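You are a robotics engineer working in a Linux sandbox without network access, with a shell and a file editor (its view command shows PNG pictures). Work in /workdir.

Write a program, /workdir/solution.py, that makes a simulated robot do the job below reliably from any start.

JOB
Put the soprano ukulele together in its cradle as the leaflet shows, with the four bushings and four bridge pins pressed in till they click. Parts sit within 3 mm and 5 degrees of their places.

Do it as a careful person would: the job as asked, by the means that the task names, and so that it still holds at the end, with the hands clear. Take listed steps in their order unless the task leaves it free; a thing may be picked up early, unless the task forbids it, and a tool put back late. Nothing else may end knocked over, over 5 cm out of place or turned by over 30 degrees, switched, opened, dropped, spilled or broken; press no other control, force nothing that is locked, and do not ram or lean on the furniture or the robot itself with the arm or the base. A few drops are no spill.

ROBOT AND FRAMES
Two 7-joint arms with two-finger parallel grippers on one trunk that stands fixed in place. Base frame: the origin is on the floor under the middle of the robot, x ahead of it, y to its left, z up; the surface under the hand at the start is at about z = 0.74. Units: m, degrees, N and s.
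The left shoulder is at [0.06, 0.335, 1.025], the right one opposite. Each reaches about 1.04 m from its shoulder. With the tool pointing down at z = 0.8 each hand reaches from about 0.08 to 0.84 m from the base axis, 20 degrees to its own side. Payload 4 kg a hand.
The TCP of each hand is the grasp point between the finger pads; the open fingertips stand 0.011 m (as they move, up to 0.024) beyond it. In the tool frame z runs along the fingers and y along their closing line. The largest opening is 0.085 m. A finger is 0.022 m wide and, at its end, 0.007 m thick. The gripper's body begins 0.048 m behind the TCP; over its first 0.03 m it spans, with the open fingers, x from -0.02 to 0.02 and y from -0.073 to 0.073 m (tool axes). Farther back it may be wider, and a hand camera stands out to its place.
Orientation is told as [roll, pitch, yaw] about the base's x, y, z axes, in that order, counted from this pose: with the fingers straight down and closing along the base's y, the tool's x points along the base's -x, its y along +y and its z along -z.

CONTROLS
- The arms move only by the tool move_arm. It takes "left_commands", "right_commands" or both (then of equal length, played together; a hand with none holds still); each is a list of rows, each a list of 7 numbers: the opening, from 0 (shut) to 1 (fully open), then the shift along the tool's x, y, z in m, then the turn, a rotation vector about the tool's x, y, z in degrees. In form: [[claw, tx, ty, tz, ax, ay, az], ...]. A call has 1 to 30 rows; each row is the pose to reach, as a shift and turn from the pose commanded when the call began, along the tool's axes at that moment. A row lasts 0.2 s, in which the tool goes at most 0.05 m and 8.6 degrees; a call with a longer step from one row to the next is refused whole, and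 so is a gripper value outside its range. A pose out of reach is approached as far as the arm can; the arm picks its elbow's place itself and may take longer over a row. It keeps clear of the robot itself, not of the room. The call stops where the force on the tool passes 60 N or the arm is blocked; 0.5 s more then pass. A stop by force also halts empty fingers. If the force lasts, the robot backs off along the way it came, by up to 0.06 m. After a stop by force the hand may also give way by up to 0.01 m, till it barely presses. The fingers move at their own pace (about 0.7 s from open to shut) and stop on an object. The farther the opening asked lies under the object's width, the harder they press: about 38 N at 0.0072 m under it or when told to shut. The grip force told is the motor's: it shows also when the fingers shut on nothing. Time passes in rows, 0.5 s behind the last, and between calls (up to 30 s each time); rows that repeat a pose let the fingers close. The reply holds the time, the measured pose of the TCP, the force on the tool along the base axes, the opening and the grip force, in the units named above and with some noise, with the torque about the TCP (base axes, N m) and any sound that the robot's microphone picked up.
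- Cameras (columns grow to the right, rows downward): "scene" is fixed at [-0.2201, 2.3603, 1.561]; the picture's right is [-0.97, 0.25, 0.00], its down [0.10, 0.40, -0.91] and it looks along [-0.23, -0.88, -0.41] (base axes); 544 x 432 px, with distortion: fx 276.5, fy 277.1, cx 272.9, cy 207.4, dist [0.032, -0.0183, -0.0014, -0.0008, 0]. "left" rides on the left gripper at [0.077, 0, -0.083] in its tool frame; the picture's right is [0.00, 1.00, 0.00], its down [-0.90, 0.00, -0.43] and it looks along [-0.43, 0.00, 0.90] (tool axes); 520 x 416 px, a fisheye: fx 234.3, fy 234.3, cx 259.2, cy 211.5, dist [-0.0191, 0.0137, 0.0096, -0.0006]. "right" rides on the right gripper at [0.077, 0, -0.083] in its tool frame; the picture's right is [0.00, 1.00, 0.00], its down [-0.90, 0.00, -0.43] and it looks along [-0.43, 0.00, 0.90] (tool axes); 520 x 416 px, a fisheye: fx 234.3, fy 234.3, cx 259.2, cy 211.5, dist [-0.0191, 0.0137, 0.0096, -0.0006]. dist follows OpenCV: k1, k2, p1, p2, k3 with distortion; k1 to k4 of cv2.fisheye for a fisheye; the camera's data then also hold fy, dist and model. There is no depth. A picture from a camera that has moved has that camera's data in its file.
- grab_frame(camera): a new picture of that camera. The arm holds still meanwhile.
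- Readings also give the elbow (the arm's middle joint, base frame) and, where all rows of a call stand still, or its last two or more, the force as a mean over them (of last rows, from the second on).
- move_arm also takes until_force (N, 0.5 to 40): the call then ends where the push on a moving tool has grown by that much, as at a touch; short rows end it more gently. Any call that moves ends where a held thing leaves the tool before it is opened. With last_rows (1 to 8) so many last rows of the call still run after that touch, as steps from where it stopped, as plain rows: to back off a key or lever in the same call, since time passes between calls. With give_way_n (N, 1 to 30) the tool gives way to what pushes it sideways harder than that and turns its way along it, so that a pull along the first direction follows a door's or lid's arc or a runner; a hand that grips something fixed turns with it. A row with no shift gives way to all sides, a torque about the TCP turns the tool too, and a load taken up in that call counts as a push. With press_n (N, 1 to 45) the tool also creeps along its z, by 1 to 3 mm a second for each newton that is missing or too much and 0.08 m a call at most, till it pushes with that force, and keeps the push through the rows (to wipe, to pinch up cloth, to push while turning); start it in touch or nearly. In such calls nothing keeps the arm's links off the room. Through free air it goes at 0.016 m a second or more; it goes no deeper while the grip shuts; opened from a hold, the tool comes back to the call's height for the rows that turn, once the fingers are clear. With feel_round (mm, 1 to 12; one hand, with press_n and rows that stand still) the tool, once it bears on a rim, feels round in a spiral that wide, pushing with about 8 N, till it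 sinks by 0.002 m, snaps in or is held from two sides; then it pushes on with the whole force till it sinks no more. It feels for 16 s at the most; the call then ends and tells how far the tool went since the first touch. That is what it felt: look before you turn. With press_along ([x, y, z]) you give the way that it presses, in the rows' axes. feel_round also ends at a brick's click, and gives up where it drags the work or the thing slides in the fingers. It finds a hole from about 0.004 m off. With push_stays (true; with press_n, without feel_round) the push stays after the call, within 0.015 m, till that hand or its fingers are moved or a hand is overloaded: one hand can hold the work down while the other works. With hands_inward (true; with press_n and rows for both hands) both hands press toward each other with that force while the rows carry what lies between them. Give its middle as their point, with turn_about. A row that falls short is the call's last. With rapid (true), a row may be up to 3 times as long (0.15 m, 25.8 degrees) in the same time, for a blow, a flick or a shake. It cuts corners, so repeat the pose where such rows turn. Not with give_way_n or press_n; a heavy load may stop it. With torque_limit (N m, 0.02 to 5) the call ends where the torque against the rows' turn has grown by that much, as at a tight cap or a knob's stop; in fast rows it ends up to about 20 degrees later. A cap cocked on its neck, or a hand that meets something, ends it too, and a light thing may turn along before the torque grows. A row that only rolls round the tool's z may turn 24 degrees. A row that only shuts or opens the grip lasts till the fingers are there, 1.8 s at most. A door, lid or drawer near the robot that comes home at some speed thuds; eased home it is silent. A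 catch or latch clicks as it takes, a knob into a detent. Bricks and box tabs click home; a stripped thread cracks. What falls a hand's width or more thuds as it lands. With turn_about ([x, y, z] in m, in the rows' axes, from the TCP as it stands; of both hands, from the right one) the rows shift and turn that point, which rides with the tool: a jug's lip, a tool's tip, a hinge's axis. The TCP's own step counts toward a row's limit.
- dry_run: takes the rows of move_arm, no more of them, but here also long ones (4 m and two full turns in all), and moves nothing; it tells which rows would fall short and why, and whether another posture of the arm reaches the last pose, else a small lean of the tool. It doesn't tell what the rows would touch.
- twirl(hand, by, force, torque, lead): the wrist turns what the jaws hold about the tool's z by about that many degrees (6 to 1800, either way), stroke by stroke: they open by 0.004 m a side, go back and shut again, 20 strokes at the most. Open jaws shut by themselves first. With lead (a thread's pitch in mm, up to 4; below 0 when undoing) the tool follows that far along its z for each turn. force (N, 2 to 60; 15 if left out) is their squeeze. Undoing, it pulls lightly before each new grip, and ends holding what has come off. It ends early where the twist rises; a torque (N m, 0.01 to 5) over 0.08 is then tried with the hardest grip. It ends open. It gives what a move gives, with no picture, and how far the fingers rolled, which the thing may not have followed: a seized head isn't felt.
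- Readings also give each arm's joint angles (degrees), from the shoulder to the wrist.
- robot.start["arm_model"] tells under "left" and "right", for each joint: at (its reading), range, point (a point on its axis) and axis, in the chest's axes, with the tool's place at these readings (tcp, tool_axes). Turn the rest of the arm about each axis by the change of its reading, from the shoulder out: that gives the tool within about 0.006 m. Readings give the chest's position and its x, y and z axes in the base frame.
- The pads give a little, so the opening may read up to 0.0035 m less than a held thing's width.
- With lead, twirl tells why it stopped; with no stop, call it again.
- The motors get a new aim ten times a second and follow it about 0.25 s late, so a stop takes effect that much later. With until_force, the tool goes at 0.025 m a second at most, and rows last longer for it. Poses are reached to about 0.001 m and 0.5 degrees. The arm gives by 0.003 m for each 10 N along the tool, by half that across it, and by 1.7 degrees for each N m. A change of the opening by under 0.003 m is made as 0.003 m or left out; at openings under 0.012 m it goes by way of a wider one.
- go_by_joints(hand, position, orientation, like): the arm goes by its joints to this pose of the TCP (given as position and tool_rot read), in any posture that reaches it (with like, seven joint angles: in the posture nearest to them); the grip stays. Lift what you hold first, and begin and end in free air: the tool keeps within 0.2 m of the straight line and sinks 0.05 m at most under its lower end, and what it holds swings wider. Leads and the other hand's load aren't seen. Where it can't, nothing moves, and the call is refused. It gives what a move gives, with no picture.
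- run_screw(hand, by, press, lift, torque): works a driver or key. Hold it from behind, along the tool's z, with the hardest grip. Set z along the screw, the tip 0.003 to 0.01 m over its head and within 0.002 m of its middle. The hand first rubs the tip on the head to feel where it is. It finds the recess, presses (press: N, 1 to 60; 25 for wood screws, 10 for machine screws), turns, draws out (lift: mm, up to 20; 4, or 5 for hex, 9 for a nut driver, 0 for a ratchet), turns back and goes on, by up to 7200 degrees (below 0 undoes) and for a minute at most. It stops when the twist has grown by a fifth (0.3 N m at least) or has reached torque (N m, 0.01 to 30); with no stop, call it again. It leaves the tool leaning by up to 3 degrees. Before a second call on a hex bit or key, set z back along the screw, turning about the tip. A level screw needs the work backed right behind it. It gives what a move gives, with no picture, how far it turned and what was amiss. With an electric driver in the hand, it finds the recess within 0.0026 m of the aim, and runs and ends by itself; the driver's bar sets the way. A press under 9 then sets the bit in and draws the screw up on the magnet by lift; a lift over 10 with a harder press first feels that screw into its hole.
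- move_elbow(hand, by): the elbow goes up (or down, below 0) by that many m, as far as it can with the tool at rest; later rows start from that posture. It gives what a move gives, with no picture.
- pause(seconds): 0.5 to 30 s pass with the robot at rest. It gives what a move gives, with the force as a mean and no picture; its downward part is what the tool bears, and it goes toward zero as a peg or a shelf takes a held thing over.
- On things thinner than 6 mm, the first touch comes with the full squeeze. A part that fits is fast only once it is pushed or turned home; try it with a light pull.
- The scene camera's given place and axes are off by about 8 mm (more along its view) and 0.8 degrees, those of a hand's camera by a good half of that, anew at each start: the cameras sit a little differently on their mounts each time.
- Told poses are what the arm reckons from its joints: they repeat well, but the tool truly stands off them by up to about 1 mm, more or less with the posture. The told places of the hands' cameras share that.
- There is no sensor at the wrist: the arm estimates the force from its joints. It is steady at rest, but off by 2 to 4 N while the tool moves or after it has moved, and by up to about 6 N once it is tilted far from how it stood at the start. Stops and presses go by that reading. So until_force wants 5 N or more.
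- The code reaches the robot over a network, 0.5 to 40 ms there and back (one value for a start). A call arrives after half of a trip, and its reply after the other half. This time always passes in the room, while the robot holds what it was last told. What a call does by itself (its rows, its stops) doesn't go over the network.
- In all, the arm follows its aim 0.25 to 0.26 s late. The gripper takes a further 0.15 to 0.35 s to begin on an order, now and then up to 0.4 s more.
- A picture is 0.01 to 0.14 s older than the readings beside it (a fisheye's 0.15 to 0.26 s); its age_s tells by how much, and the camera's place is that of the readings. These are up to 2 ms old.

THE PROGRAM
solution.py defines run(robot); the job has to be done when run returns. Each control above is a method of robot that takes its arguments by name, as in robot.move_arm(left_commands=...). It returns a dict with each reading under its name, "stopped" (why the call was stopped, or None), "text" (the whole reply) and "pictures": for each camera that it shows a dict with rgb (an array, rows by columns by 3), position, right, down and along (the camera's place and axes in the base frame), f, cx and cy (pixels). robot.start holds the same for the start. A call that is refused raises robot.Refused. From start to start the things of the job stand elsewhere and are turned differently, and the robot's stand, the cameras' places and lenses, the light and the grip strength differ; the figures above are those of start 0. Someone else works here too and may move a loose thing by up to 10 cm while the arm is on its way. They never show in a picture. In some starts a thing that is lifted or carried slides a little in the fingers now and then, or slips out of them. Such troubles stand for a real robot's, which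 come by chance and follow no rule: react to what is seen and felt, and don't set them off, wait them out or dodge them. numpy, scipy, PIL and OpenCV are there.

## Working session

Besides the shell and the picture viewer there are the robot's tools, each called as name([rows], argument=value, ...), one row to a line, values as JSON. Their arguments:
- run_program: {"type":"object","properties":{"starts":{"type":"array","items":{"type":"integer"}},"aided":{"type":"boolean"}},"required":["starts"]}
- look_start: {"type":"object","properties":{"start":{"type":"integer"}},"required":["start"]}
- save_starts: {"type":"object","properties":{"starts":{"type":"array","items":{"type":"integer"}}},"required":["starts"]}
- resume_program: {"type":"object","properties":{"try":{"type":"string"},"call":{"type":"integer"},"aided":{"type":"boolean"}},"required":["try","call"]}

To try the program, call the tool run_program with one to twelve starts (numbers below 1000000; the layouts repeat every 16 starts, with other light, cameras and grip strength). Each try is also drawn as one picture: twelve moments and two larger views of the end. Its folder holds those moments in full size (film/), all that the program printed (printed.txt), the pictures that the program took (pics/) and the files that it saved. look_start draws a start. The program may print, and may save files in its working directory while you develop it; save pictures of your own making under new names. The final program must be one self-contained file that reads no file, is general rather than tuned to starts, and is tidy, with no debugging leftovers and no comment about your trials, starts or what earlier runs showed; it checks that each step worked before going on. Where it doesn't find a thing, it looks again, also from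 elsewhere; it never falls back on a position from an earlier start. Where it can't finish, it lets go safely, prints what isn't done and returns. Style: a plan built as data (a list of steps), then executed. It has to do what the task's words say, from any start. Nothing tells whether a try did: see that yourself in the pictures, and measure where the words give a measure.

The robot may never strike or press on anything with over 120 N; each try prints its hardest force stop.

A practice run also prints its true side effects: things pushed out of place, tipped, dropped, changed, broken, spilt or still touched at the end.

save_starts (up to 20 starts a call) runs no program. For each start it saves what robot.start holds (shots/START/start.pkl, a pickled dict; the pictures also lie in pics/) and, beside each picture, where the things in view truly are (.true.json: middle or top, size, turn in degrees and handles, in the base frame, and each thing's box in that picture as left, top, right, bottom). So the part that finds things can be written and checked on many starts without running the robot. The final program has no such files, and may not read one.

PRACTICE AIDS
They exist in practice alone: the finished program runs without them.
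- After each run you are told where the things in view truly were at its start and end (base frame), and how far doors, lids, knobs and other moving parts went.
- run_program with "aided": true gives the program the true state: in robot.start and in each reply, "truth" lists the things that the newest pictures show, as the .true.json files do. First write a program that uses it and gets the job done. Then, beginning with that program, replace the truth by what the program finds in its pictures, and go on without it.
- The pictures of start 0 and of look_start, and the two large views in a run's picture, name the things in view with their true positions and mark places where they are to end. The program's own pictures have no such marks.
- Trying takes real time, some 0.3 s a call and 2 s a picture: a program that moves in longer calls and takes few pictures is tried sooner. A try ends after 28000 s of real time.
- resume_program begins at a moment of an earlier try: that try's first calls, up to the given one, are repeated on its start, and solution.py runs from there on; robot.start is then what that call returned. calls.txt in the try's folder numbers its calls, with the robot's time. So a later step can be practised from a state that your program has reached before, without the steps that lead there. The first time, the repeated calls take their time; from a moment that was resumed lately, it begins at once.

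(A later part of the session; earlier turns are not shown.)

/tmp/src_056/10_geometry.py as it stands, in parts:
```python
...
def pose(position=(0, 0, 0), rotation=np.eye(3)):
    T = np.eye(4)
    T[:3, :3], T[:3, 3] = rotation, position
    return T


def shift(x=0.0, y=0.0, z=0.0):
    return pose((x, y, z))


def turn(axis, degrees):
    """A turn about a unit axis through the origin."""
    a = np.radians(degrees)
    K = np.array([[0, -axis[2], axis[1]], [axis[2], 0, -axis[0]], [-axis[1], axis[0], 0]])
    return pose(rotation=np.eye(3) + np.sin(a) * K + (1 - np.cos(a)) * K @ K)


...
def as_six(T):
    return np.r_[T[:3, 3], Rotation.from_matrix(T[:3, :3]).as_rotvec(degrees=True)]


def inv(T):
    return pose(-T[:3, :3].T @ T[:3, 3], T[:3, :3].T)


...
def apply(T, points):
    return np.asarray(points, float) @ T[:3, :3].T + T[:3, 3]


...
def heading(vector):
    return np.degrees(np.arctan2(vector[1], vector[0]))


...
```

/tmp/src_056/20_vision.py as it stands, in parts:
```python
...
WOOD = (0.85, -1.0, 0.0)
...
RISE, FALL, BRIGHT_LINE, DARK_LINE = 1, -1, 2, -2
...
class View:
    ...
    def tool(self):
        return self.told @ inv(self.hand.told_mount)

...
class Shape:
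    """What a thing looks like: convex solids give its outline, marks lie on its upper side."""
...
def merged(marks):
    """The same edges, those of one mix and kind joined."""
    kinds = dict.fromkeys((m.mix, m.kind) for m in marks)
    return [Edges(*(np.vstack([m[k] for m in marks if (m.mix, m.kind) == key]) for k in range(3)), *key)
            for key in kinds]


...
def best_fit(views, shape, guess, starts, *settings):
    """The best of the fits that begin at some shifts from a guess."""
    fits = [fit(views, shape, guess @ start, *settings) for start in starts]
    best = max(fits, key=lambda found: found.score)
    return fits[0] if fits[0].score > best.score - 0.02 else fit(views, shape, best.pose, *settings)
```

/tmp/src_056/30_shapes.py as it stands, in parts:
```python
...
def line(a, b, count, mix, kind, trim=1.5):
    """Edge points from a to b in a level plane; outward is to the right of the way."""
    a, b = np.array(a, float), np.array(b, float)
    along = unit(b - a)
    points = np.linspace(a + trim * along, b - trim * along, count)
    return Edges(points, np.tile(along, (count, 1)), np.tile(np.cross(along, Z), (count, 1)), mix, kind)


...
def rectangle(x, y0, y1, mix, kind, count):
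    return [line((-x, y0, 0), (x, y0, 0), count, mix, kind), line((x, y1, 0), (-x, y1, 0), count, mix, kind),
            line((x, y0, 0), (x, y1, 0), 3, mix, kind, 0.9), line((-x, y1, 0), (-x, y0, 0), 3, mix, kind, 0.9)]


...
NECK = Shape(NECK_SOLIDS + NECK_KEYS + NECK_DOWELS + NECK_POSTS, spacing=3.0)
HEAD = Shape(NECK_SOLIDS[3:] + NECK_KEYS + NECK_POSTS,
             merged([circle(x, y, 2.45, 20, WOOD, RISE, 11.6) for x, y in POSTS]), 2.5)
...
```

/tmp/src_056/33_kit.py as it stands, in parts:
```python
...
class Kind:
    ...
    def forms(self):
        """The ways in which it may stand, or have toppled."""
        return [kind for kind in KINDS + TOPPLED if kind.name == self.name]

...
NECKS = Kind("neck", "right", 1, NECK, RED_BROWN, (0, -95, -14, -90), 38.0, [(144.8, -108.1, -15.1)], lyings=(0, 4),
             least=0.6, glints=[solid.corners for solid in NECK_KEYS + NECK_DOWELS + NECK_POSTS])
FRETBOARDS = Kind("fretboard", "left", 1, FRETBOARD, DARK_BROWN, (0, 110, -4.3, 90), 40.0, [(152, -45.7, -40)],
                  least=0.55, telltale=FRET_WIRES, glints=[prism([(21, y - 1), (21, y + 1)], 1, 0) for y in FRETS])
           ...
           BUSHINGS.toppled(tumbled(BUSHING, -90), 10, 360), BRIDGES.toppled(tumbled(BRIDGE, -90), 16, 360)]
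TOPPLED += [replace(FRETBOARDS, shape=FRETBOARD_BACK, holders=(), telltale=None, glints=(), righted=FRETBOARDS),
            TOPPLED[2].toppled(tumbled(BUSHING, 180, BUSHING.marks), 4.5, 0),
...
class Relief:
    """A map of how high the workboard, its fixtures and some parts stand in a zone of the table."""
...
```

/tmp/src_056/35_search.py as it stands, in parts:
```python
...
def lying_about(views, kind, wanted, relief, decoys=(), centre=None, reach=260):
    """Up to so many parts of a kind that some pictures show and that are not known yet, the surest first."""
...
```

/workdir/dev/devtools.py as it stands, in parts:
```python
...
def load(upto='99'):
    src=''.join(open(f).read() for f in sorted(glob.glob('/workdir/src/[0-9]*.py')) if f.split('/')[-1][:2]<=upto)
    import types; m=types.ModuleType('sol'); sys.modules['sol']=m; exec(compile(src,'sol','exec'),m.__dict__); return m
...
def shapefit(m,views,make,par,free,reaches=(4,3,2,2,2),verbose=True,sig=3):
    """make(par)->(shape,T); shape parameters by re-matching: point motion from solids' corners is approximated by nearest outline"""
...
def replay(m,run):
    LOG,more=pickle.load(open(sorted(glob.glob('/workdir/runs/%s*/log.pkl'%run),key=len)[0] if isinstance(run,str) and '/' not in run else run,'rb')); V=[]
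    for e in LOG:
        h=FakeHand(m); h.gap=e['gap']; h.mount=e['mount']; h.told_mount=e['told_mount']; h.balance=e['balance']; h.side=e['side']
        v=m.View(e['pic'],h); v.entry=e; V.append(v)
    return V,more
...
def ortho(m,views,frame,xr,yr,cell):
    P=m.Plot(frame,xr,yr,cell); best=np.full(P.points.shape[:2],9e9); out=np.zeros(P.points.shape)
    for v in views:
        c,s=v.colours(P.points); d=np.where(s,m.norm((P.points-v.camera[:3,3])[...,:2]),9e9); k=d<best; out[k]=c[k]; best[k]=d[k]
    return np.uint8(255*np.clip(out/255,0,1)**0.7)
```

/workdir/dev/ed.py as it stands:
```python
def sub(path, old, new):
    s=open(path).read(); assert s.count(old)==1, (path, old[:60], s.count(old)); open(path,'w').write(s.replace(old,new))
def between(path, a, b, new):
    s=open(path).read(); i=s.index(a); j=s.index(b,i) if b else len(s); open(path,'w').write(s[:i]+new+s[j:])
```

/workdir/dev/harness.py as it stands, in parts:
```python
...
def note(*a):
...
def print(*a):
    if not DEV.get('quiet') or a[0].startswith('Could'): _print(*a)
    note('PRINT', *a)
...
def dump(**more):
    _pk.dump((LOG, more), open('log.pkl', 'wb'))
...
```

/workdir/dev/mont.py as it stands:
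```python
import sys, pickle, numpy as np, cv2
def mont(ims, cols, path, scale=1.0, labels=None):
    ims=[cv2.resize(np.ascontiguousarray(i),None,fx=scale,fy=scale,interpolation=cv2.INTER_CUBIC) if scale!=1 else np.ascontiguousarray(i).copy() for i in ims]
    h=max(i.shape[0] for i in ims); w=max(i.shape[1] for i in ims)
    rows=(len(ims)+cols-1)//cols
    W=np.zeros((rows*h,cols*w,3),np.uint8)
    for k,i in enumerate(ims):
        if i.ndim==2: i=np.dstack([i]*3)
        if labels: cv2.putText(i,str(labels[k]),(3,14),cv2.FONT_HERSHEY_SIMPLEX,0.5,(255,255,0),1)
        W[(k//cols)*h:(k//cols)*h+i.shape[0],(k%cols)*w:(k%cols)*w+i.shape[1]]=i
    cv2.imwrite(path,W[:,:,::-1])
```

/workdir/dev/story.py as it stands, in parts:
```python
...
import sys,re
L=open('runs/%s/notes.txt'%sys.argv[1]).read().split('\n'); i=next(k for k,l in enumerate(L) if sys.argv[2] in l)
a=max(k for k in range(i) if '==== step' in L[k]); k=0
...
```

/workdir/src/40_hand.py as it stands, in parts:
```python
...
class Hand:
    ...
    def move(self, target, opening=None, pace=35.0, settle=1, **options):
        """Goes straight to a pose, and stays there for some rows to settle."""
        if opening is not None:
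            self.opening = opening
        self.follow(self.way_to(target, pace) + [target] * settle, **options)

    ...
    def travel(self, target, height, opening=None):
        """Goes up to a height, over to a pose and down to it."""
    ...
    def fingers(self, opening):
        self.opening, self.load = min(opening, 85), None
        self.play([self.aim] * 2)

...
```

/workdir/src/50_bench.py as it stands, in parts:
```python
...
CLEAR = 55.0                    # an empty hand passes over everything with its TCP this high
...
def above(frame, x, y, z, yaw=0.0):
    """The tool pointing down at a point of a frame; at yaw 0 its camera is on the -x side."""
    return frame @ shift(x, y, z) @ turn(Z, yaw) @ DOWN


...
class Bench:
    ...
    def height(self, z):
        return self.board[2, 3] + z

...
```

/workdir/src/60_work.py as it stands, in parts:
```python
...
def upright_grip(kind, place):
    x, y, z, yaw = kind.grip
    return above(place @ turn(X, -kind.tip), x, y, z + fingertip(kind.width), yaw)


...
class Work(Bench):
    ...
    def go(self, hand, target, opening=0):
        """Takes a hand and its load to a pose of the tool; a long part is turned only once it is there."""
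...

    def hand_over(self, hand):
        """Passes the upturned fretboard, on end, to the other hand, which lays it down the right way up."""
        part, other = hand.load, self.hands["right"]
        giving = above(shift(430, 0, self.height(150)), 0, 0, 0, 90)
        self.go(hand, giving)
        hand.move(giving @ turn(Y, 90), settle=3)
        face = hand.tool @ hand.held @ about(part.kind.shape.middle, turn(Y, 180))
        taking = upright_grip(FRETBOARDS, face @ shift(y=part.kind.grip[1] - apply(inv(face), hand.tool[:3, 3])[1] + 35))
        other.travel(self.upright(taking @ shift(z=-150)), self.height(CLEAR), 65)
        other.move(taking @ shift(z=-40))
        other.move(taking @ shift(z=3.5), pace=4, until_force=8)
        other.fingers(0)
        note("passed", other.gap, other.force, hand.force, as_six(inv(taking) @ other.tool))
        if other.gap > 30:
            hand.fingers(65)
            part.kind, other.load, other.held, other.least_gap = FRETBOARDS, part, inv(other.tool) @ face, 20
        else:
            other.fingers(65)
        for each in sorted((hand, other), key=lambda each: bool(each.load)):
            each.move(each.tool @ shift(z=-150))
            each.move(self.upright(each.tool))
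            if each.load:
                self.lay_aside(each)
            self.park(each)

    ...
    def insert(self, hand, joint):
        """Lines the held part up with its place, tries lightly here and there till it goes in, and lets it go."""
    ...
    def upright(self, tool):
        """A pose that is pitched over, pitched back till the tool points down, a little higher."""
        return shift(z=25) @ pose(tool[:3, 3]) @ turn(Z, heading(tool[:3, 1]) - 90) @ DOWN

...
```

View /workdir/v/a.png

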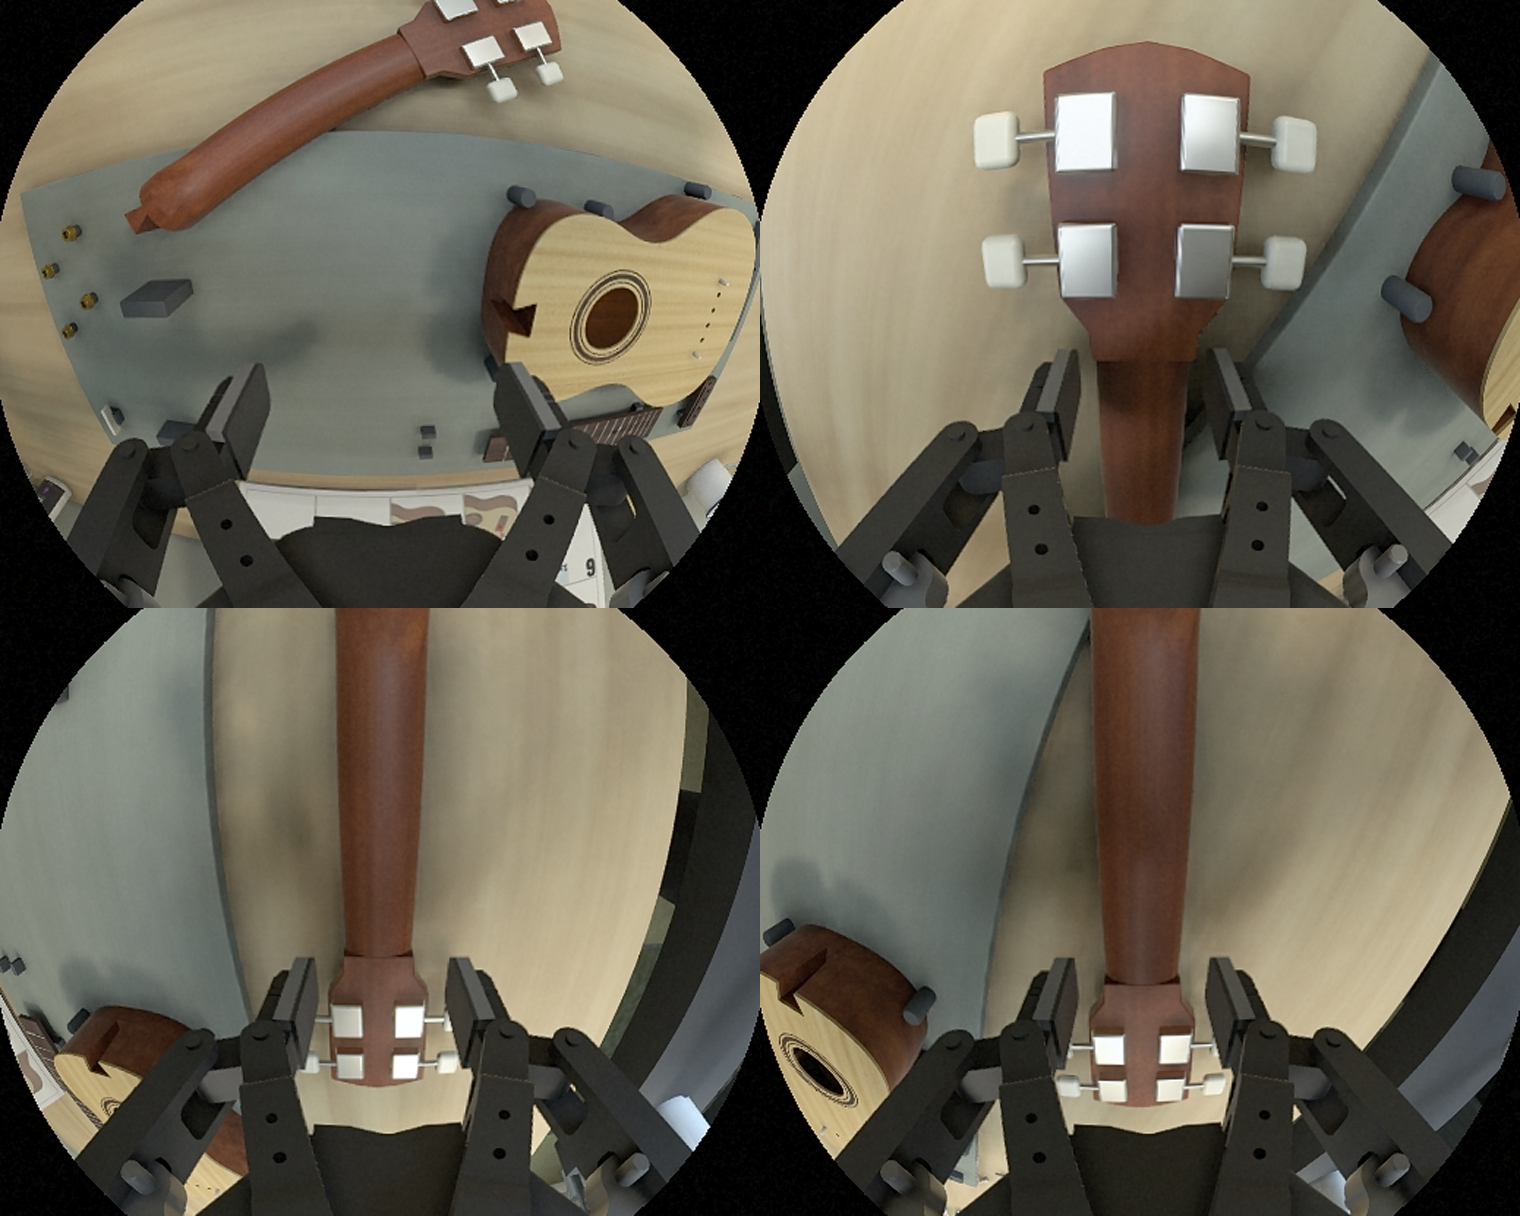

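```bash
cd /workdir && cat dev/devtools.py; sed -n 120,200p dev/harness.py; cat dev/r_fb2.py; grep -n "^class \|^def \|^[A-Z_, ]* = " src/20_vision.py; sed -n '/^class Solid/,/^Fit = /p' src/20_vision.py
```

```text
import sys, glob, pickle, numpy as np, cv2
sys.path.insert(0,'/workdir/dev')
from mont import mont
np.set_printoptions(precision=2,suppress=True,linewidth=170)
def load(upto='99'):
    src=''.join(open(f).read() for f in sorted(glob.glob('/workdir/src/[0-9]*.py')) if f.split('/')[-1][:2]<=upto)
    import types; m=types.ModuleType('sol'); sys.modules['sol']=m; exec(compile(src,'sol','exec'),m.__dict__); return m
def overlay(m,view,items,sc=3,pad=12,box=None,gamma=0.7,size=None):
    pts=[]
    for shape,T in items:
        place=m.inv(view.camera)@T
        for e in shape.edges(m.inv(place)[:3,3]):
            if len(e.points)==0: continue
            L=m.apply(place,e.points); pts.append(view.lens(L)[view.sees(L)])
    px=np.vstack(pts) if pts else np.zeros((0,2))
    if box is None and len(px)==0: box=(0,0,519,415)
    if box is None: lo=np.maximum(px.min(0)-pad,0).astype(int); hi=np.minimum(px.max(0)+pad,[519,415]).astype(int)
    else: lo,hi=np.array(box[:2]),np.array(box[2:])
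    if size: sc=size/max(hi-lo)
    im=cv2.resize((255*(view.rgb[lo[1]:hi[1],lo[0]:hi[0]]/255.)**gamma).astype(np.uint8),None,fx=sc,fy=sc,interpolation=cv2.INTER_CUBIC)
    for q in ((px-lo+0.5)*sc-0.5): cv2.circle(im,(int(round(q[0]*16)),int(round(q[1]*16))),9,(0,255,255),-1,cv2.LINE_AA,4)
    return im
class FakeHand:
    def __init__(s,m,cal=None):
        s.told_mount=m.pose((76.8,0,-83),np.array([[0,1,0],[-0.90259,0,-0.43051],[-0.43051,0,0.90259]]).T)
        s.mount=s.told_mount@m.nudge(np.r_[cal[:3]*1000,np.degrees(cal[3:])]) if cal is not None else s.told_mount
        s.gap=85.; s.balance=np.ones(3)
def survey(m):
    S=pickle.load(open('/workdir/runs/004_start3/survey.pkl','rb')); p,c,dp=pickle.load(open('/workdir/dev/geo3.pkl','rb'))
    H={k:FakeHand(m,c[k]) for k in c}; D={}
    for s in S:
        H[s['side']].gap=s['gap']*1000; v=m.View(s['pic'],H[s['side']]); D[s['name']]=v
        if s['name'] in dp: v.told=m.pose(dp[s['name']][:3])@v.told@m.nudge(np.r_[0,0,0,np.degrees(dp[s['name']][3:]/1000)])
    return D
def shapefit(m,views,make,par,free,reaches=(4,3,2,2,2),verbose=True,sig=3):
    """make(par)->(shape,T); shape parameters by re-matching: point motion from solids' corners is approximated by nearest outline"""
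    par=dict(par)
    for reach in reaches:
        shape,T=make(par); rows=[]; rs=[]; ws=[]
        alts=[make({**par,k:par[k]+0.05}) for k in free]
        for v in views:
            place=m.inv(v.camera)@T
            P,q,n,w=m.match_edges(v,shape,place,reach)
            if len(P)==0: continue
            px=v.lens(m.apply(place,P)); r=((px-q)*n).sum(1); J=[]
            for sh,T2 in alts:
                pl=m.inv(v.camera)@T2; E=sh.edges(m.inv(pl)[:3,3])
                P2=v.lens(m.apply(pl,np.vstack([e.points for e in E])))
                k=np.linalg.norm(px[:,None]-P2[None],axis=2).argmin(1); d=((P2[k]-px)*n).sum(1)
                J.append(np.where(abs(d)<0.4,d,0)/0.05)
            rows.append(np.array(J).T); rs.append(r); ws.append(w)
        J=np.vstack(rows); r=np.concatenate(rs); w0=np.concatenate(ws); st=np.zeros(len(free))
        for wd in (0.8,0.5,0.3,0.25):
            w=3*w0/(1+((r+J@st)/(wd*reach))**2)**2; H=J.T@(w[:,None]*J)+np.eye(len(free))/sig**2
            st=-np.linalg.solve(H,J.T@(w*r))
        for k,s in zip(free,st): par[k]+=s
    sg=np.sqrt(np.diag(np.linalg.inv(H)))
    if verbose: print(' '.join('%s=%.2f(%.2f)'%(k,par[k],s) for k,s in zip(free,sg)),'n',len(r),'score %.2f'%((w0*(abs(r)<0.8)).sum()/len(r)))
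    return par
class FakeRobot:
    def __init__(s,k): s.start=pickle.load(open('/workdir/shots/%d/start.pkl'%k,'rb'))
def start_truth(k):
    import json; out={}
    for c in ('scene','left','right'):
        for t in json.load(open('/workdir/shots/%d/pics/000_%s.true.json'%(k,c)))['things']:
            if t['centre'] not in [u['centre'] for u in out.get(t['name'],[])]: out.setdefault(t['name'],[]).append(t)
    return out
def true_body(m,k):
    b=np.array(start_truth(k)['soprano ukulele body'][0]['centre'])*1000
    return m.shift(b[0],b[1]-44.4,b[2]+24.2)
def replay(m,run):
    LOG,more=pickle.load(open(sorted(glob.glob('/workdir/runs/%s*/log.pkl'%run),key=len)[0] if isinstance(run,str) and '/' not in run else run,'rb')); V=[]
    for e in LOG:
        h=FakeHand(m); h.gap=e['gap']; h.mount=e['mount']; h.told_mount=e['told_mount']; h.balance=e['balance']; h.side=e['side']
        v=m.View(e['pic'],h); v.entry=e; V.append(v)
    return V,more
def surveyed(m,k):
    f=glob.glob('/workdir/runs/01[78]_start%d/log.pkl'%k)[0]; V,more=replay(m,f); things={}
    for v in V:
        for t in v.entry['truth'] or []:
            if t['centre'] not in [u['centre'] for u in things.get(t['name'],[])]: things.setdefault(t['name'],[]).append(t)
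    return V,more,things
def ortho(m,views,frame,xr,yr,cell):
    P=m.Plot(frame,xr,yr,cell); best=np.full(P.points.shape[:2],9e9); out=np.zeros(P.points.shape)
    for v in views:
        c,s=v.colours(P.points); d=np.where(s,m.norm((P.points-v.camera[:3,3])[...,:2]),9e9); k=d<best; out[k]=c[k]; best[k]=d[k]
    return np.uint8(255*np.clip(out/255,0,1)**0.7)
Work.search_near = _noted_search
_locate = Work.locate
def _noted_locate(self, kind):
    n = len(self.parts); k = len(LOG)
    try: _locate(self, kind)
    finally:
        if len(LOG) > k: note('STOCK', [_belief(self, p) for p in self.parts[n:]], 'truth', _truths(kind.name, LOG[k:], self.board), '#%d' % (len(LOG) - 1))
Work.locate = _noted_locate
_examine = Work.examine
def _noted_examine(self, hand, part):
    try: return _examine(self, hand, part)
    finally:
        T = _truths(part.kind.name, LOG[-2:], self.board); c = apply(inv(self.board), part.middle)
        if T and (part.sureness < 1 or part.kind.righted): note('BELIEF', _belief(self, part), 'truth', min(T.items(), key=lambda i: norm(np.array(i[0]) - c)), '#%d' % (len(LOG) - 1))
Work.examine = _noted_examine
def spoil(work, kind, turns, aside=True):
    """dev only: turns the next part of a kind over, by so many quarter turns, and forgets it"""
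    hand = work.take_hand(kind.side); part = min(work.loose(kind), key=lambda p: work.awkwardness(hand, p))
    forms = kind.forms
    if kind.long:
        part.kind = forms[1]; work.take(hand, part, work.choose_grip(hand, part)); work.hand_over(hand); turns = aside = 0
    for k in range(turns):
        if len(forms) == 3: part.kind = replace(forms[2] if k == 0 else forms[1], righted=forms[1] if k == 0 else forms[2])
        else: part.kind = forms[0].toppled(forms[0].shape, 6, 180); part.kind.righted = forms[1]
        grip = work.choose_grip(hand, part); work.take(hand, part, grip); work.turn_over(hand)
    if aside:
        grip = work.choose_grip(hand, part); work.take(hand, part, grip); work.lay_aside(hand)
    work.parts.remove(part); work.search_near(kind, part.middle)
def rel(A, B): return as_six(inv(A) @ B)
def dev_run(robot, resume=None, first=0, last=99):
    """resume: run folder whose state before step `first` is loaded"""
    robot = _Counting(robot); plan = make_plan(); t0 = _tm.time()
    work = load_state(robot, plan, '/workdir/runs/%s/state_%02d.pkl' % (resume, first)) if resume else Work(robot)
    try:
        for n, (what, action, *arguments) in enumerate(plan):
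            if first <= n <= last and n not in DEV.get("skip", ()):
                if n >= 6: save_state(work, plan, '%02d' % n)
                note('==== step', n, what, 'real %.0f' % (_tm.time() - t0))
                if n in DEV.get('spoil', {}): spoil(work, arguments[0].kind, *DEV['spoil'][n])
                def traced(*a):
                    try: _with_drops(action, *a)
                    except Exception as e:
                        if not isinstance(e, Trouble): note(_tb.format_exc())
                        raise
                if not attempt(work, what, traced, *arguments) and (not (DEV.get('drop') or DEV.get('spoil')) or n in (7, 8, 14)): break
                if action is Work.take_stock: note([(p.kind.name, rel(work.board, p.pose)[:3].round().tolist(), round(p.sureness, 2)) for p in work.parts if p.sureness < 1])
        save_state(work, plan, '%02d' % (min(last, len(plan) - 1) + 1))
    except _TimeUp:
        note('PRINT TIME UP'); _print('time up in step', n)
    except Exception:
        note(_tb.format_exc()); _print('step', n, _tb.format_exc()[-120:])
    finally:
        dump(body=work.board)
    return work, plan
def run(robot):
    DEV['spoil'] = {8: (1,)}
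    dev_run(robot, None, 0, 8)
6:GREY = (0.33, 0.34, 0.33)
7:RED = (1.0, 0.0, 0.0)
8:GREEN = (0.0, 1.0, 0.0)
9:BONE = (0.0, 0.0, 1.0)
10:WOOD = (0.85, -1.0, 0.0)
11:ROSEWOOD = (1.7, -2.2, 0.0)
12:BRASS = (-0.15, 1.0, -1.0)
15:RISE, FALL, BRIGHT_LINE, DARK_LINE = 1, -1, 2, -2
21:class Solid:
28:def fingertip(gap):
33:def hand_blocks(gap):
43:class View:
131:class Shape:
186:def perspective(corners, eye):
193:def silhouette(corners, flat):
197:def merged(marks):
204:def angle_sine(a, b):
208:def hull(points):
213:def inside_convex(ring, points):
219:def match_edges(view, shape, place, reach):
254:def refine(sights, spread, reaches):
285:NEAR, WIDE = (3, 2, 2), (8, 6, 4, 3, 2, 2)
288:def fit(views, shape, guess, spread, reaches=WIDE, axes=None):
303:def best_fit(views, shape, guess, starts, *settings):
class Solid:
    """A convex solid, and the kind of edge that it makes against its background, if it makes any."""
    corners: np.ndarray
    mix: tuple = None
    kind: int = FALL


def fingertip(gap):
    """How far the fingertips stand beyond the TCP at an opening."""
    return np.sqrt(57.5 ** 2 - (gap / 2 - 5.5) ** 2) - 33.15


def hand_blocks(gap):
    """Boxes, in the tool's frame, round the parts of the hand that its camera sees: (low, high)."""
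    tip, half = fingertip(gap), gap / 2
    blocks = [((-22, -78, -200), (22, 78, -54))]
    for near, inner, outer, back in ((10, half + 0.3, half + 9, 0), (9, half + 8, half + 15, 5),
                                     (14, half, 78, 44), (20, min(half, 28), 78, 56)):
        blocks += [((-12, inner, -200), (near, outer, tip - back)), ((-12, -outer, -200), (near, -inner, tip - back))]
    return np.array(blocks)


class View:
    """A picture from a hand's fisheye camera, with the place it was taken from."""

    def __init__(self, picture, hand):
        self.hand, self.gap = hand, hand.gap
        self.rgb = np.asarray(picture["rgb"], np.float32)
        axes = np.array([picture["right"], picture["down"], picture["along"]], float).T
        self.told = pose(np.array(picture["position"]) * 1000, Rotation.from_matrix(axes).as_matrix())
        self.focal = np.array([picture["f"], picture.get("fy", picture["f"])])
        self.centre = np.array([picture["cx"], picture["cy"]])
        self.bend = np.r_[np.array(picture["dist"])[3::-1], 1]
        self.mixes = {}
        self.hidden = np.zeros(self.rgb.shape[:2], np.uint8)

    @property
    def tool(self):
        return self.told @ inv(self.hand.told_mount)

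    @property
    def camera(self):
        return self.tool @ self.hand.mount

    def lens(self, points):
        """Pixels of points given in the camera's frame."""
        radius = norm(points[..., :2]) + 1e-9
        angle = np.arctan2(radius, points[..., 2])
        bent = angle * np.polyval(self.bend, angle ** 2)
        return points[..., :2] * (bent / radius)[..., None] * self.focal + self.centre

    def pixels(self, points):
        return self.lens(apply(inv(self.camera), points))

    def rays(self, px):
        """The directions, in the room, in which some pixels look."""
        flat = (np.asarray(px, float) - self.centre) / self.focal
        angle = bent = norm(flat)[..., None]
        for _ in range(6):
            angle = bent / np.polyval(self.bend, angle ** 2)
        return np.concatenate([unit(flat) * np.sin(angle), np.cos(angle)], -1) @ self.camera[:3, :3].T

    def sees(self, points, rim=6):
        """Which points, in the camera's frame, lie in the picture and not behind the hand."""
        px = self.lens(points)
        height, width = self.rgb.shape[:2]
        seen = (points[..., 2] > 0) & (norm(px - self.centre) < width / 2 - rim)
        seen &= (px[..., 1] > rim) & (px[..., 1] < height - rim)
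        slopes = 1 / np.float32(np.moveaxis(points @ self.hand.mount[:3, :3].T + 1e-9, -1, 0))
        for block in np.float32(hand_blocks(self.gap) - self.hand.mount[:3, 3]):
            spans = [(low * slope, high * slope) for low, high, slope in zip(*block, slopes)]
            enter = reduce(np.maximum, (np.minimum(*span) for span in spans))
            leave = reduce(np.minimum, (np.maximum(*span) for span in spans))
            seen &= (enter > leave) | (enter > 1)
        cells = np.clip(np.rint(px), 0, (width - 1, height - 1)).astype(int)
        return seen & (self.hidden[cells[..., 1], cells[..., 0]] == 0)

    def behind(self, solids):
        """The same picture, less what some convex solids hide; each is given by its corners."""
        view = copy.copy(self)
        view.hidden = self.hidden.copy()
        for corners in solids:
            ring = silhouette(corners, perspective(corners, self.camera[:3, 3]))
            border = np.linspace(ring, np.roll(ring, -1, 0), 8, axis=1).reshape(-1, 3)
            outline = [np.int32(self.pixels(border) * 16)]
            cv2.fillPoly(view.hidden, outline, 1, shift=4)
            cv2.polylines(view.hidden, outline, True, 1, 2, shift=4)
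        return view

    def riding(self):
        """The same picture, with the tool's frame for the room."""
        view = copy.copy(self)
        view.told = self.hand.told_mount
        return view

    def sample(self, mix, px):
        if mix not in self.mixes:
            mixed = (self.rgb * self.hand.balance) @ np.array(mix)
            self.mixes[mix] = cv2.GaussianBlur(mixed, (0, 0), 0.6)
        return ndimage.map_coordinates(self.mixes[mix], [px[..., 1], px[..., 0]], order=1, mode="nearest")

    def colours(self, points):
        """The colours at a grid of points of the room, and which of them are in sight."""
        local = apply(inv(self.camera), points)
        px = self.lens(local).astype(np.float32)
        colours = cv2.remap(self.rgb, px[..., 0], px[..., 1], cv2.INTER_LINEAR)
        return colours * self.hand.balance, self.sees(local)


@dataclass
class Shape:
    """What a thing looks like: convex solids give its outline, marks lie on its upper side."""
    solids: list = field(default_factory=list)
    marks: list = field(default_factory=list)
    spacing: float = 2.0

    @cached_property
    def corners(self):
        return np.vstack([solid.corners for solid in self.solids] or [mark.points for mark in self.marks])

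    @cached_property
    def middle(self):
        return (self.corners.min(0) + self.corners.max(0)) / 2

    @cached_property
    def bulk(self):
        """A grid of points that fills the boxes round its solids."""
        grids = [np.meshgrid(*(np.linspace(low, high, int((high - low) / 6) + 2)
                               for low, high in zip(solid.corners.min(0), solid.corners.max(0))))
                 for solid in self.solids]
        return np.vstack([np.stack(grid, -1).reshape(-1, 3) for grid in grids])

    def solids_at(self, place):
        return [apply(place, solid.corners) for solid in self.solids]

    def edges(self, eye):
        """The edges that show from a point given in the shape's frame."""
        return (self.marks if eye[2] > 0 else []) + self.outline(eye)

    def outline(self, eye):
        if not any(solid.mix for solid in self.solids):
            return []
        flat = perspective(self.corners, eye)
        rings = [silhouette(solid.corners, flat) for solid in self.solids]
        outlines, found = [flat(ring) for ring in rings], []
        for solid, ring in zip(self.solids, rings):
            if solid.mix is None:
                continue
            sides = np.roll(ring, -1, 0) - ring
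            ends = np.cumsum(norm(sides))
            spots = np.arange(self.spacing / 2, ends[-1], self.spacing)
            side = np.searchsorted(ends, spots)
            along = unit(sides[side])
            points = ring[side] + sides[side] - along * (ends[side] - spots)[:, None]
            outward = unit(np.cross(along, points - eye))
            outward *= np.sign(((points - solid.corners.mean(0)) * outward).sum(1))[:, None]
            free = angle_sine(along, points - eye) > 0.35
            beside = flat(points + 0.6 * outward)
            for other, outline in zip(rings, outlines):
                if other is not ring and (outline.max(0) > beside.min(0)).all() and (outline.min(0) < beside.max(0)).all():
                    free &= ~inside_convex(outline, beside)
            found.append(Edges(points[free], along[free], outward[free], solid.mix, solid.kind))
        return merged(found)


def perspective(corners, eye):
    """A function that flattens points as an eye sees them when it looks toward some corners."""
    ahead = unit(unit(corners - eye).mean(0))
    across = np.linalg.svd(ahead[None])[2][1:]
    return lambda points: (points - eye) @ across.T / np.maximum((points - eye) @ ahead, 1)[:, None]


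def silhouette(corners, flat):
    return corners[cv2.convexHull(np.float32(flat(corners) * 1000), returnPoints=False)[:, 0]]


def merged(marks):
    """The same edges, those of one mix and kind joined."""
    kinds = dict.fromkeys((m.mix, m.kind) for m in marks)
    return [Edges(*(np.vstack([m[k] for m in marks if (m.mix, m.kind) == key]) for k in range(3)), *key)
            for key in kinds]


def angle_sine(a, b):
    return norm(np.cross(unit(a), unit(b)))


def hull(points):
    """The outline of some points, seen from above."""
    return cv2.convexHull(np.float32(points[:, :2]).copy())[:, 0].astype(float)


def inside_convex(ring, points):
    sides, to = np.roll(ring, -1, 0) - ring, points[..., None, :] - ring
    turns = sides[:, 0] * to[..., 1] - sides[:, 1] * to[..., 0]
    return (turns > 0).all(-1) | (turns < 0).all(-1)


def match_edges(view, shape, place, reach):
    """Pairs the visible edge points of a shape with the picture's edges within reach (pixels).

    place is the shape's pose in the camera's frame. Returns the points, the pixels found for
    them, the directions searched and weights, which are zero where there is no edge.
    """
    found = [(np.zeros((0, 3)), np.zeros((0, 2)), np.zeros((0, 2)), np.zeros(0))]
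    steps = np.arange(-reach - 2, reach + 2.01, 0.5)
    for edges in shape.edges(inv(place)[:3, 3]):
        seen = view.sees(apply(place, edges.points + 0.8 * edges.outward))
        if not seen.any():
            continue
        points = edges.points[seen]
        px, further, outside = (view.lens(apply(place, points + 0.1 * d))
                                for d in (0, edges.along[seen], edges.outward[seen]))
        tangent = unit(further - px)
        normal = tangent[:, ::-1] * (-1, 1)
        normal *= np.sign((normal * (outside - px)).sum(1))[:, None]
        line = px[:, None] + steps[:, None] * normal[:, None]
        profile = np.mean([view.sample(edges.mix, line + k * tangent[:, None]) for k in (-1, 0, 1)], 0)
        if abs(edges.kind) == 1:
            answer = (profile[:, 5:-1] - profile[:, 1:-5]) * edges.kind / 2
        else:
            answer = (2 * profile[:, 3:-3] - profile[:, 6:] - profile[:, :-6]) * edges.kind / 4
        before, middle, after = answer[:, :-2], answer[:, 1:-1], answer[:, 2:]
        merit = np.where((middle >= before) & (middle > after), middle, 0)
        merit = merit * np.exp(-0.5 * (steps[4:-4] / (0.8 * reach)) ** 2)
        best = np.arange(len(points)), merit.argmax(1)
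        a, b, c = before[best], middle[best], after[best]
        offset = steps[4:-4][best[1]] + 0.25 * np.clip((a - c) / np.minimum(a - 2 * b + c, -1e-6), -2, 2)
        weight = np.where(merit[best] > 1.2, np.minimum(b / 6, 1), 0)
        found.append((points, px + offset[:, None] * normal, normal, weight))
    return [np.concatenate(column) for column in zip(*found)]


def refine(sights, spread, reaches):
    """Finds the parameters, near zero, that lay shapes onto the edges in their pictures.

    sights are (view, shape, place), place giving the shape's pose in the camera's frame for some
    parameters; spread says how far each parameter is expected from zero. Returns the parameters
    and, for each sight, how many edge points were in view and how many of them fit.
    """
    spread = np.maximum(np.array(spread, float), 1e-4)
    x, loose = np.zeros(len(spread)), np.flatnonzero(spread > 1e-3)

    def misfits(x):
        return [((view.lens(apply(place(x), points)) - px) * normal).sum(1)
                for (view, _, place), (points, px, normal, _) in zip(sights, matches)]

    for reach in reaches:
        matches = [match_edges(view, shape, place(x), reach) for view, shape, place in sights]
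        strength = np.concatenate([m[3] for m in matches])
        misfit = np.concatenate(misfits(x))
        slopes = np.zeros((len(misfit), len(x)))
        for k in loose:
            slopes[:, k] = (np.concatenate(misfits(x + 0.01 * np.eye(len(x))[k])) - misfit) / 0.01
        step = np.zeros(len(x))
        for width in (0.8, 0.5, 0.3, 0.25, 0.25):
            weight = 3 * strength / (1 + ((misfit + slopes @ step) / (width * reach)) ** 2) ** 2
            step = -np.linalg.solve(slopes.T @ (weight[:, None] * slopes) + np.diag(spread ** -2),
                                    slopes.T @ (weight * misfit) + x / spread ** 2)
        x = x + step
    return x, [(len(r), float((m[3] * (abs(r) < 0.8)).sum())) for r, m in zip(misfits(x), matches)]


Fit = namedtuple("Fit", "pose score scores")
```

```bash
cd /workdir && cat > dev/t_back.py <<'E'
import sys; sys.path.insert(0,'dev')
from devtools import *
m=load(); V,more=replay(m,'059_start37'); board=more['body']
pickle.dump(([v.entry for v in V[20:40]],more),open('/tmp/back.pkl','wb'))
solids=[m.replace(s,corners=s.corners*(-1,1,-1)) for s in m.NECK.solids]
def make(p):
    marks=[]
    for x in (-1,1):
        for y in (p['y0'],p['y1']):
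            for e in m.rectangle(p['w'],y-p['l'],y+p['l'],m.BONE,m.FALL,5): marks.append(e._replace(points=e.points+(x*p['x'],0,p['z'])))
    return m.Shape(solids,m.merged(marks),3.0)
S=m.Shape(solids,spacing=3.0)
G=board@m.shift(-124,-166,-39)@m.turn(m.Z,208)@m.pose(-S.middle)
f=m.best_fit([V[24],V[25],V[21],V[22]],S,G,m.NECKS.slides,[3,3,3,3,8,2],(7,5,3,2,2),G@m.pose(S.middle)); print(f.scores,m.as_six(m.inv(board)@f.pose), m.apply(m.inv(board)@f.pose,S.middle))
ims=[]
for z in (16,22):
  for n in (24,25):
    im=ortho(m,[V[n]],f.pose@m.shift(z=z),(-50,50),(-280,-180),0.25)
    for k in range(0,400,40): cv2.line(im,(k,0),(k,8),(0,255,255)); cv2.line(im,(0,k),(8,k),(0,255,255))
    ims.append(im)
mont(ims,4,'v/a.png')
p=dict(x=16.15,y0=-207.75,y1=-242.8,w=7,l=9,z=20)
p=shapefit(m,[V[24],V[25],V[22]],lambda p:(make(p),f.pose),p,list(p),(6,4,3,2,2,2))
E
OMP_NUM_THREADS=1 python3 dev/t_back.py
```

```text
[0.84 0.53 0.88 0.78] [ -62.96 -278.81  -49.74    0.84   -1.47 -151.84] [-123.69 -165.48  -38.71]
x=15.77(0.08) y0=-208.67(0.09) y1=-243.17(0.06) w=6.93(0.07) l=9.95(0.05) z=21.31(0.35) n 641 score 0.77
```

View /workdir/v/a.png

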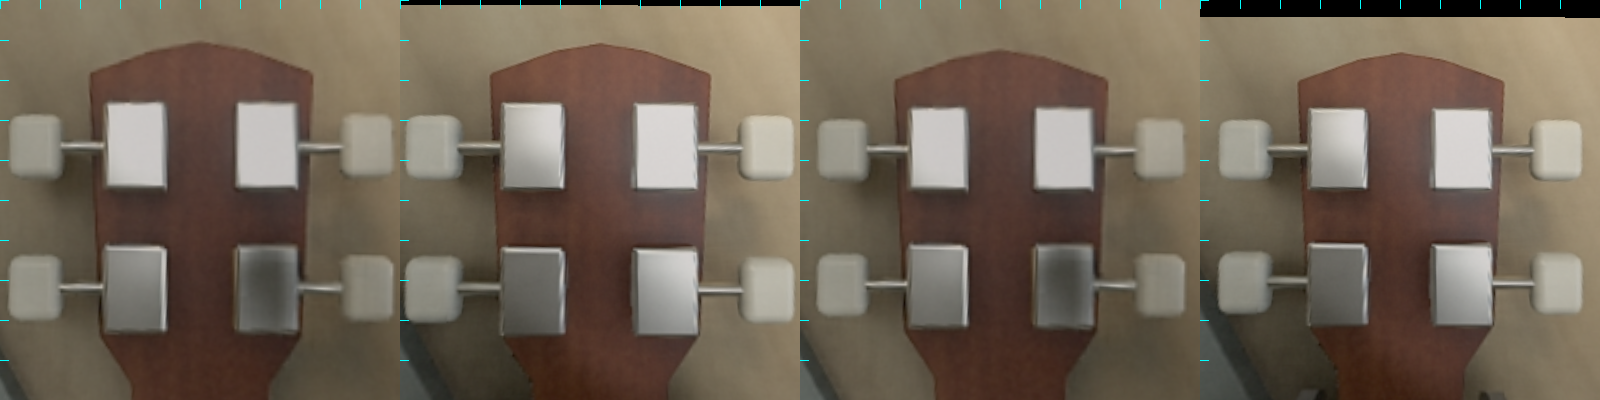

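```bash
cd /workdir && python3 - <<'E'
import sys; sys.path.insert(0,'dev')
from ed import *
sub('src/30_shapes.py','''HEAD = Shape(''','''NECK_BACK = Shape([replace(solid, corners=solid.corners * (-1, 1, -1)) for solid in NECK.solids],
                  merged([edge._replace(points=edge.points + (x, y, 21.3))
                          for x, y in POSTS for edge in rectangle(7, -10.5, 9.5, WOOD, RISE, 5)]), 3.0)
HEAD = Shape(''')
sub('src/33_kit.py','''TOPPLED += [replace(FRETBOARDS,''','''TOPPLED += [replace(NECKS, shape=NECK_BACK, grip=(0, -95, -4, -90), holders=(), lyings=(-2,), glints=(), righted=NECKS),
            replace(FRETBOARDS,''')
between('src/60_work.py','    def hand_over(self, hand):','        for each in sorted((hand, other)','''    def hand_over(self, hand):
        """Passes an upturned long part, on end, to the other hand, which lays it down the right way up."""
        part, kind = hand.load, hand.load.kind.righted
        other, yaw = (self.hands["right"], 90) if hand.side == "left" else (self.hands["left"], -90)
        giving = above(shift(430, 0, self.height(150)), 0, 0, 0, yaw)
        self.go(hand, giving)
        hand.move(giving @ turn(Y, 90), settle=3)
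        face = hand.tool @ hand.held @ pose(part.kind.shape.middle) @ turn(Y, 180) @ pose(-kind.shape.middle)
        along = apply(inv(face), hand.tool[:3, 3])[1] - kind.grip[1]
        taking = upright_grip(kind, face @ shift(y=along)) @ shift(x=-35)
        other.travel(self.upright(taking @ shift(z=-150)), self.height(CLEAR), 65)
        other.move(taking @ shift(z=-40))
        other.move(taking @ shift(z=3.5), pace=4, until_force=8)
        other.fingers(0)
        note("passed", other.gap, other.force, hand.force, as_six(inv(taking) @ other.tool))
        if other.gap > 30:
            hand.fingers(65)
            part.kind, other.load, other.held, other.least_gap = kind, part, inv(other.tool) @ face, 20
        else:
            other.fingers(65)
''')
E
cat > dev/t_back.py <<'E'
import sys,time; sys.path.insert(0,'dev')
from devtools import *
m=load(); m.note=lambda *a: print('    ',*a) if a[0]=='forms' else None
def case(run,ns):
    V,more=replay(m,run); board=more['body']; R=m.Relief(board,[])
    for n in ns:
        views=[V[k] for k in n]; t=[t for v in views for t in v.entry['truth'] or [] if 'neck' in t['name']][0]; c=np.array(t['centre'])*1000
        F=m.lying_about(views,m.NECKS,1,R,(),c+(20,20,0),220)
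        print(run,n,'truth',m.apply(m.inv(board),c).round(),t['yaw']+90,t['tilt'],[(p.kind.forms.index(p.kind),m.apply(m.inv(board),p.middle).round(),round(m.heading(p.pose[:,0])),round(p.sureness,2)) for p in F])
case('059_start37',[(20,21),(22,23),(27,28),(29,30),(37,38),(39,40),(62,63)])
import re
for run in ('057_start31','057_start32','057_start38','055_start23','059_start2','059_start0','059_start9'):
    l=[l for l in open('runs/%s/notes.txt'%run) if 'SEARCH' in l and 'neck' in l]
    if l: n=int(re.search(r'#(\d+)',l[0]).group(1)); case(run,[(n-1,n)])
E
OMP_NUM_THREADS=1 python3 dev/t_back.py
```

```text
     forms [(0, np.float64(0.61), np.float64(0.69)), (1, np.float64(0.8), np.float64(0.8))]
059_start37 (20, 21) truth [-124. -166.  -39.] 208.0 178 [(1, array([-124., -165.,  -39.]), -152, np.float64(0.47))]
     forms [(0, np.float64(0.55), np.float64(0.63)), (1, np.float64(0.84), np.float64(0.84))]
059_start37 (22, 23) truth [-124. -166.  -39.] 208.0 178 [(1, array([-124., -165.,  -39.]), -152, np.float64(0.51))]
     forms [(0, np.float64(0.48), np.float64(0.56)), (1, np.float64(0.75), np.float64(0.75))]
059_start37 (27, 28) truth [-179. -174.  -45.] 180.0 178 [(1, array([-180., -174.,  -46.]), 180, np.float64(0.46))]
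     forms [(0, np.float64(0.45), np.float64(0.53)), (1, np.float64(0.66), np.float64(0.66))]
059_start37 (29, 30) truth [-179. -174.  -45.] 180.0 178 [(1, array([-179., -173.,  -45.]), 180, np.float64(0.43))]
     forms [(0, np.float64(0.49), np.float64(0.57)), (1, np.float64(0.72), np.float64(0.72))]
059_start37 (37, 38) truth [-156. -163.  -42.] 200.0 180 [(1, array([-156., -162.,  -42.]), -160, np.float64(0.47))]
     forms [(0, np.float64(0.5), np.float64(0.58)), (1, np.float64(0.69), np.float64(0.69))]
059_start37 (39, 40) truth [-156. -163.  -42.] 200.0 180 [(1, array([-156., -162.,  -42.]), -160, np.float64(0.46))]
     forms [(0, np.float64(0.53), np.float64(0.61)), (1, np.float64(0.8), np.float64(0.8))]
059_start37 (62, 63) truth [-156. -163.  -42.] 200.0 180 [(1, array([-156., -163.,  -42.]), -160, np.float64(0.47))]
     forms [(0, np.float64(0.88), np.float64(0.96)), (1, np.float64(0.46), np.float64(0.46))]
057_start31 (18, 19) truth [  53. -206.  -14.] 1.0 16 [(0, array([  53., -206.,  -13.]), 1, np.float64(0.54))]
     forms [(0, np.float64(0.96), np.float64(1.04)), (1, np.float64(0.62), np.float64(0.62))]
057_start32 (18, 19) truth [ -63. -172.  -44.] -88.0 8 [(0, array([ -64., -172.,  -44.]), -88, np.float64(0.62))]
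     forms [(0, np.float64(0.88), np.float64(0.96)), (1, np.float64(0.42), np.float64(0.42))]
057_start38 (18, 19) truth [  98. -224.  -31.] 1.0 18 [(0, array([  98., -224.,  -31.]), 0, np.float64(0.61))]
     forms [(0, np.float64(0.94), np.float64(1.02)), (1, np.float64(0.54), np.float64(0.54))]
055_start23 (18, 19) truth [ -10. -186.  -40.] -83.0 5 [(0, array([ -10., -187.,  -40.]), -83, np.float64(0.71))]
     forms [(0, np.float64(0.95), np.float64(1.03)), (1, np.float64(0.64), np.float64(0.64))]
059_start2 (18, 19) truth [ -20. -180.  -45.] 51.0 1 [(0, array([ -20., -179.,  -44.]), 51, np.float64(0.65))]
     forms [(0, np.float64(0.86), np.float64(0.94)), (1, np.float64(0.55), np.float64(0.55))]
059_start0 (18, 19) truth [ -71. -171.  -45.] -85.0 8 [(0, array([ -71., -171.,  -45.]), -85, np.float64(0.61))]
     forms [(0, np.float64(0.98), np.float64(1.06)), (1, np.float64(0.48), np.float64(0.48))]
059_start9 (18, 19) truth [ 107. -228.  -30.] 1.0 19 [(0, array([ 108., -228.,  -31.]), 1, np.float64(0.65))]
```

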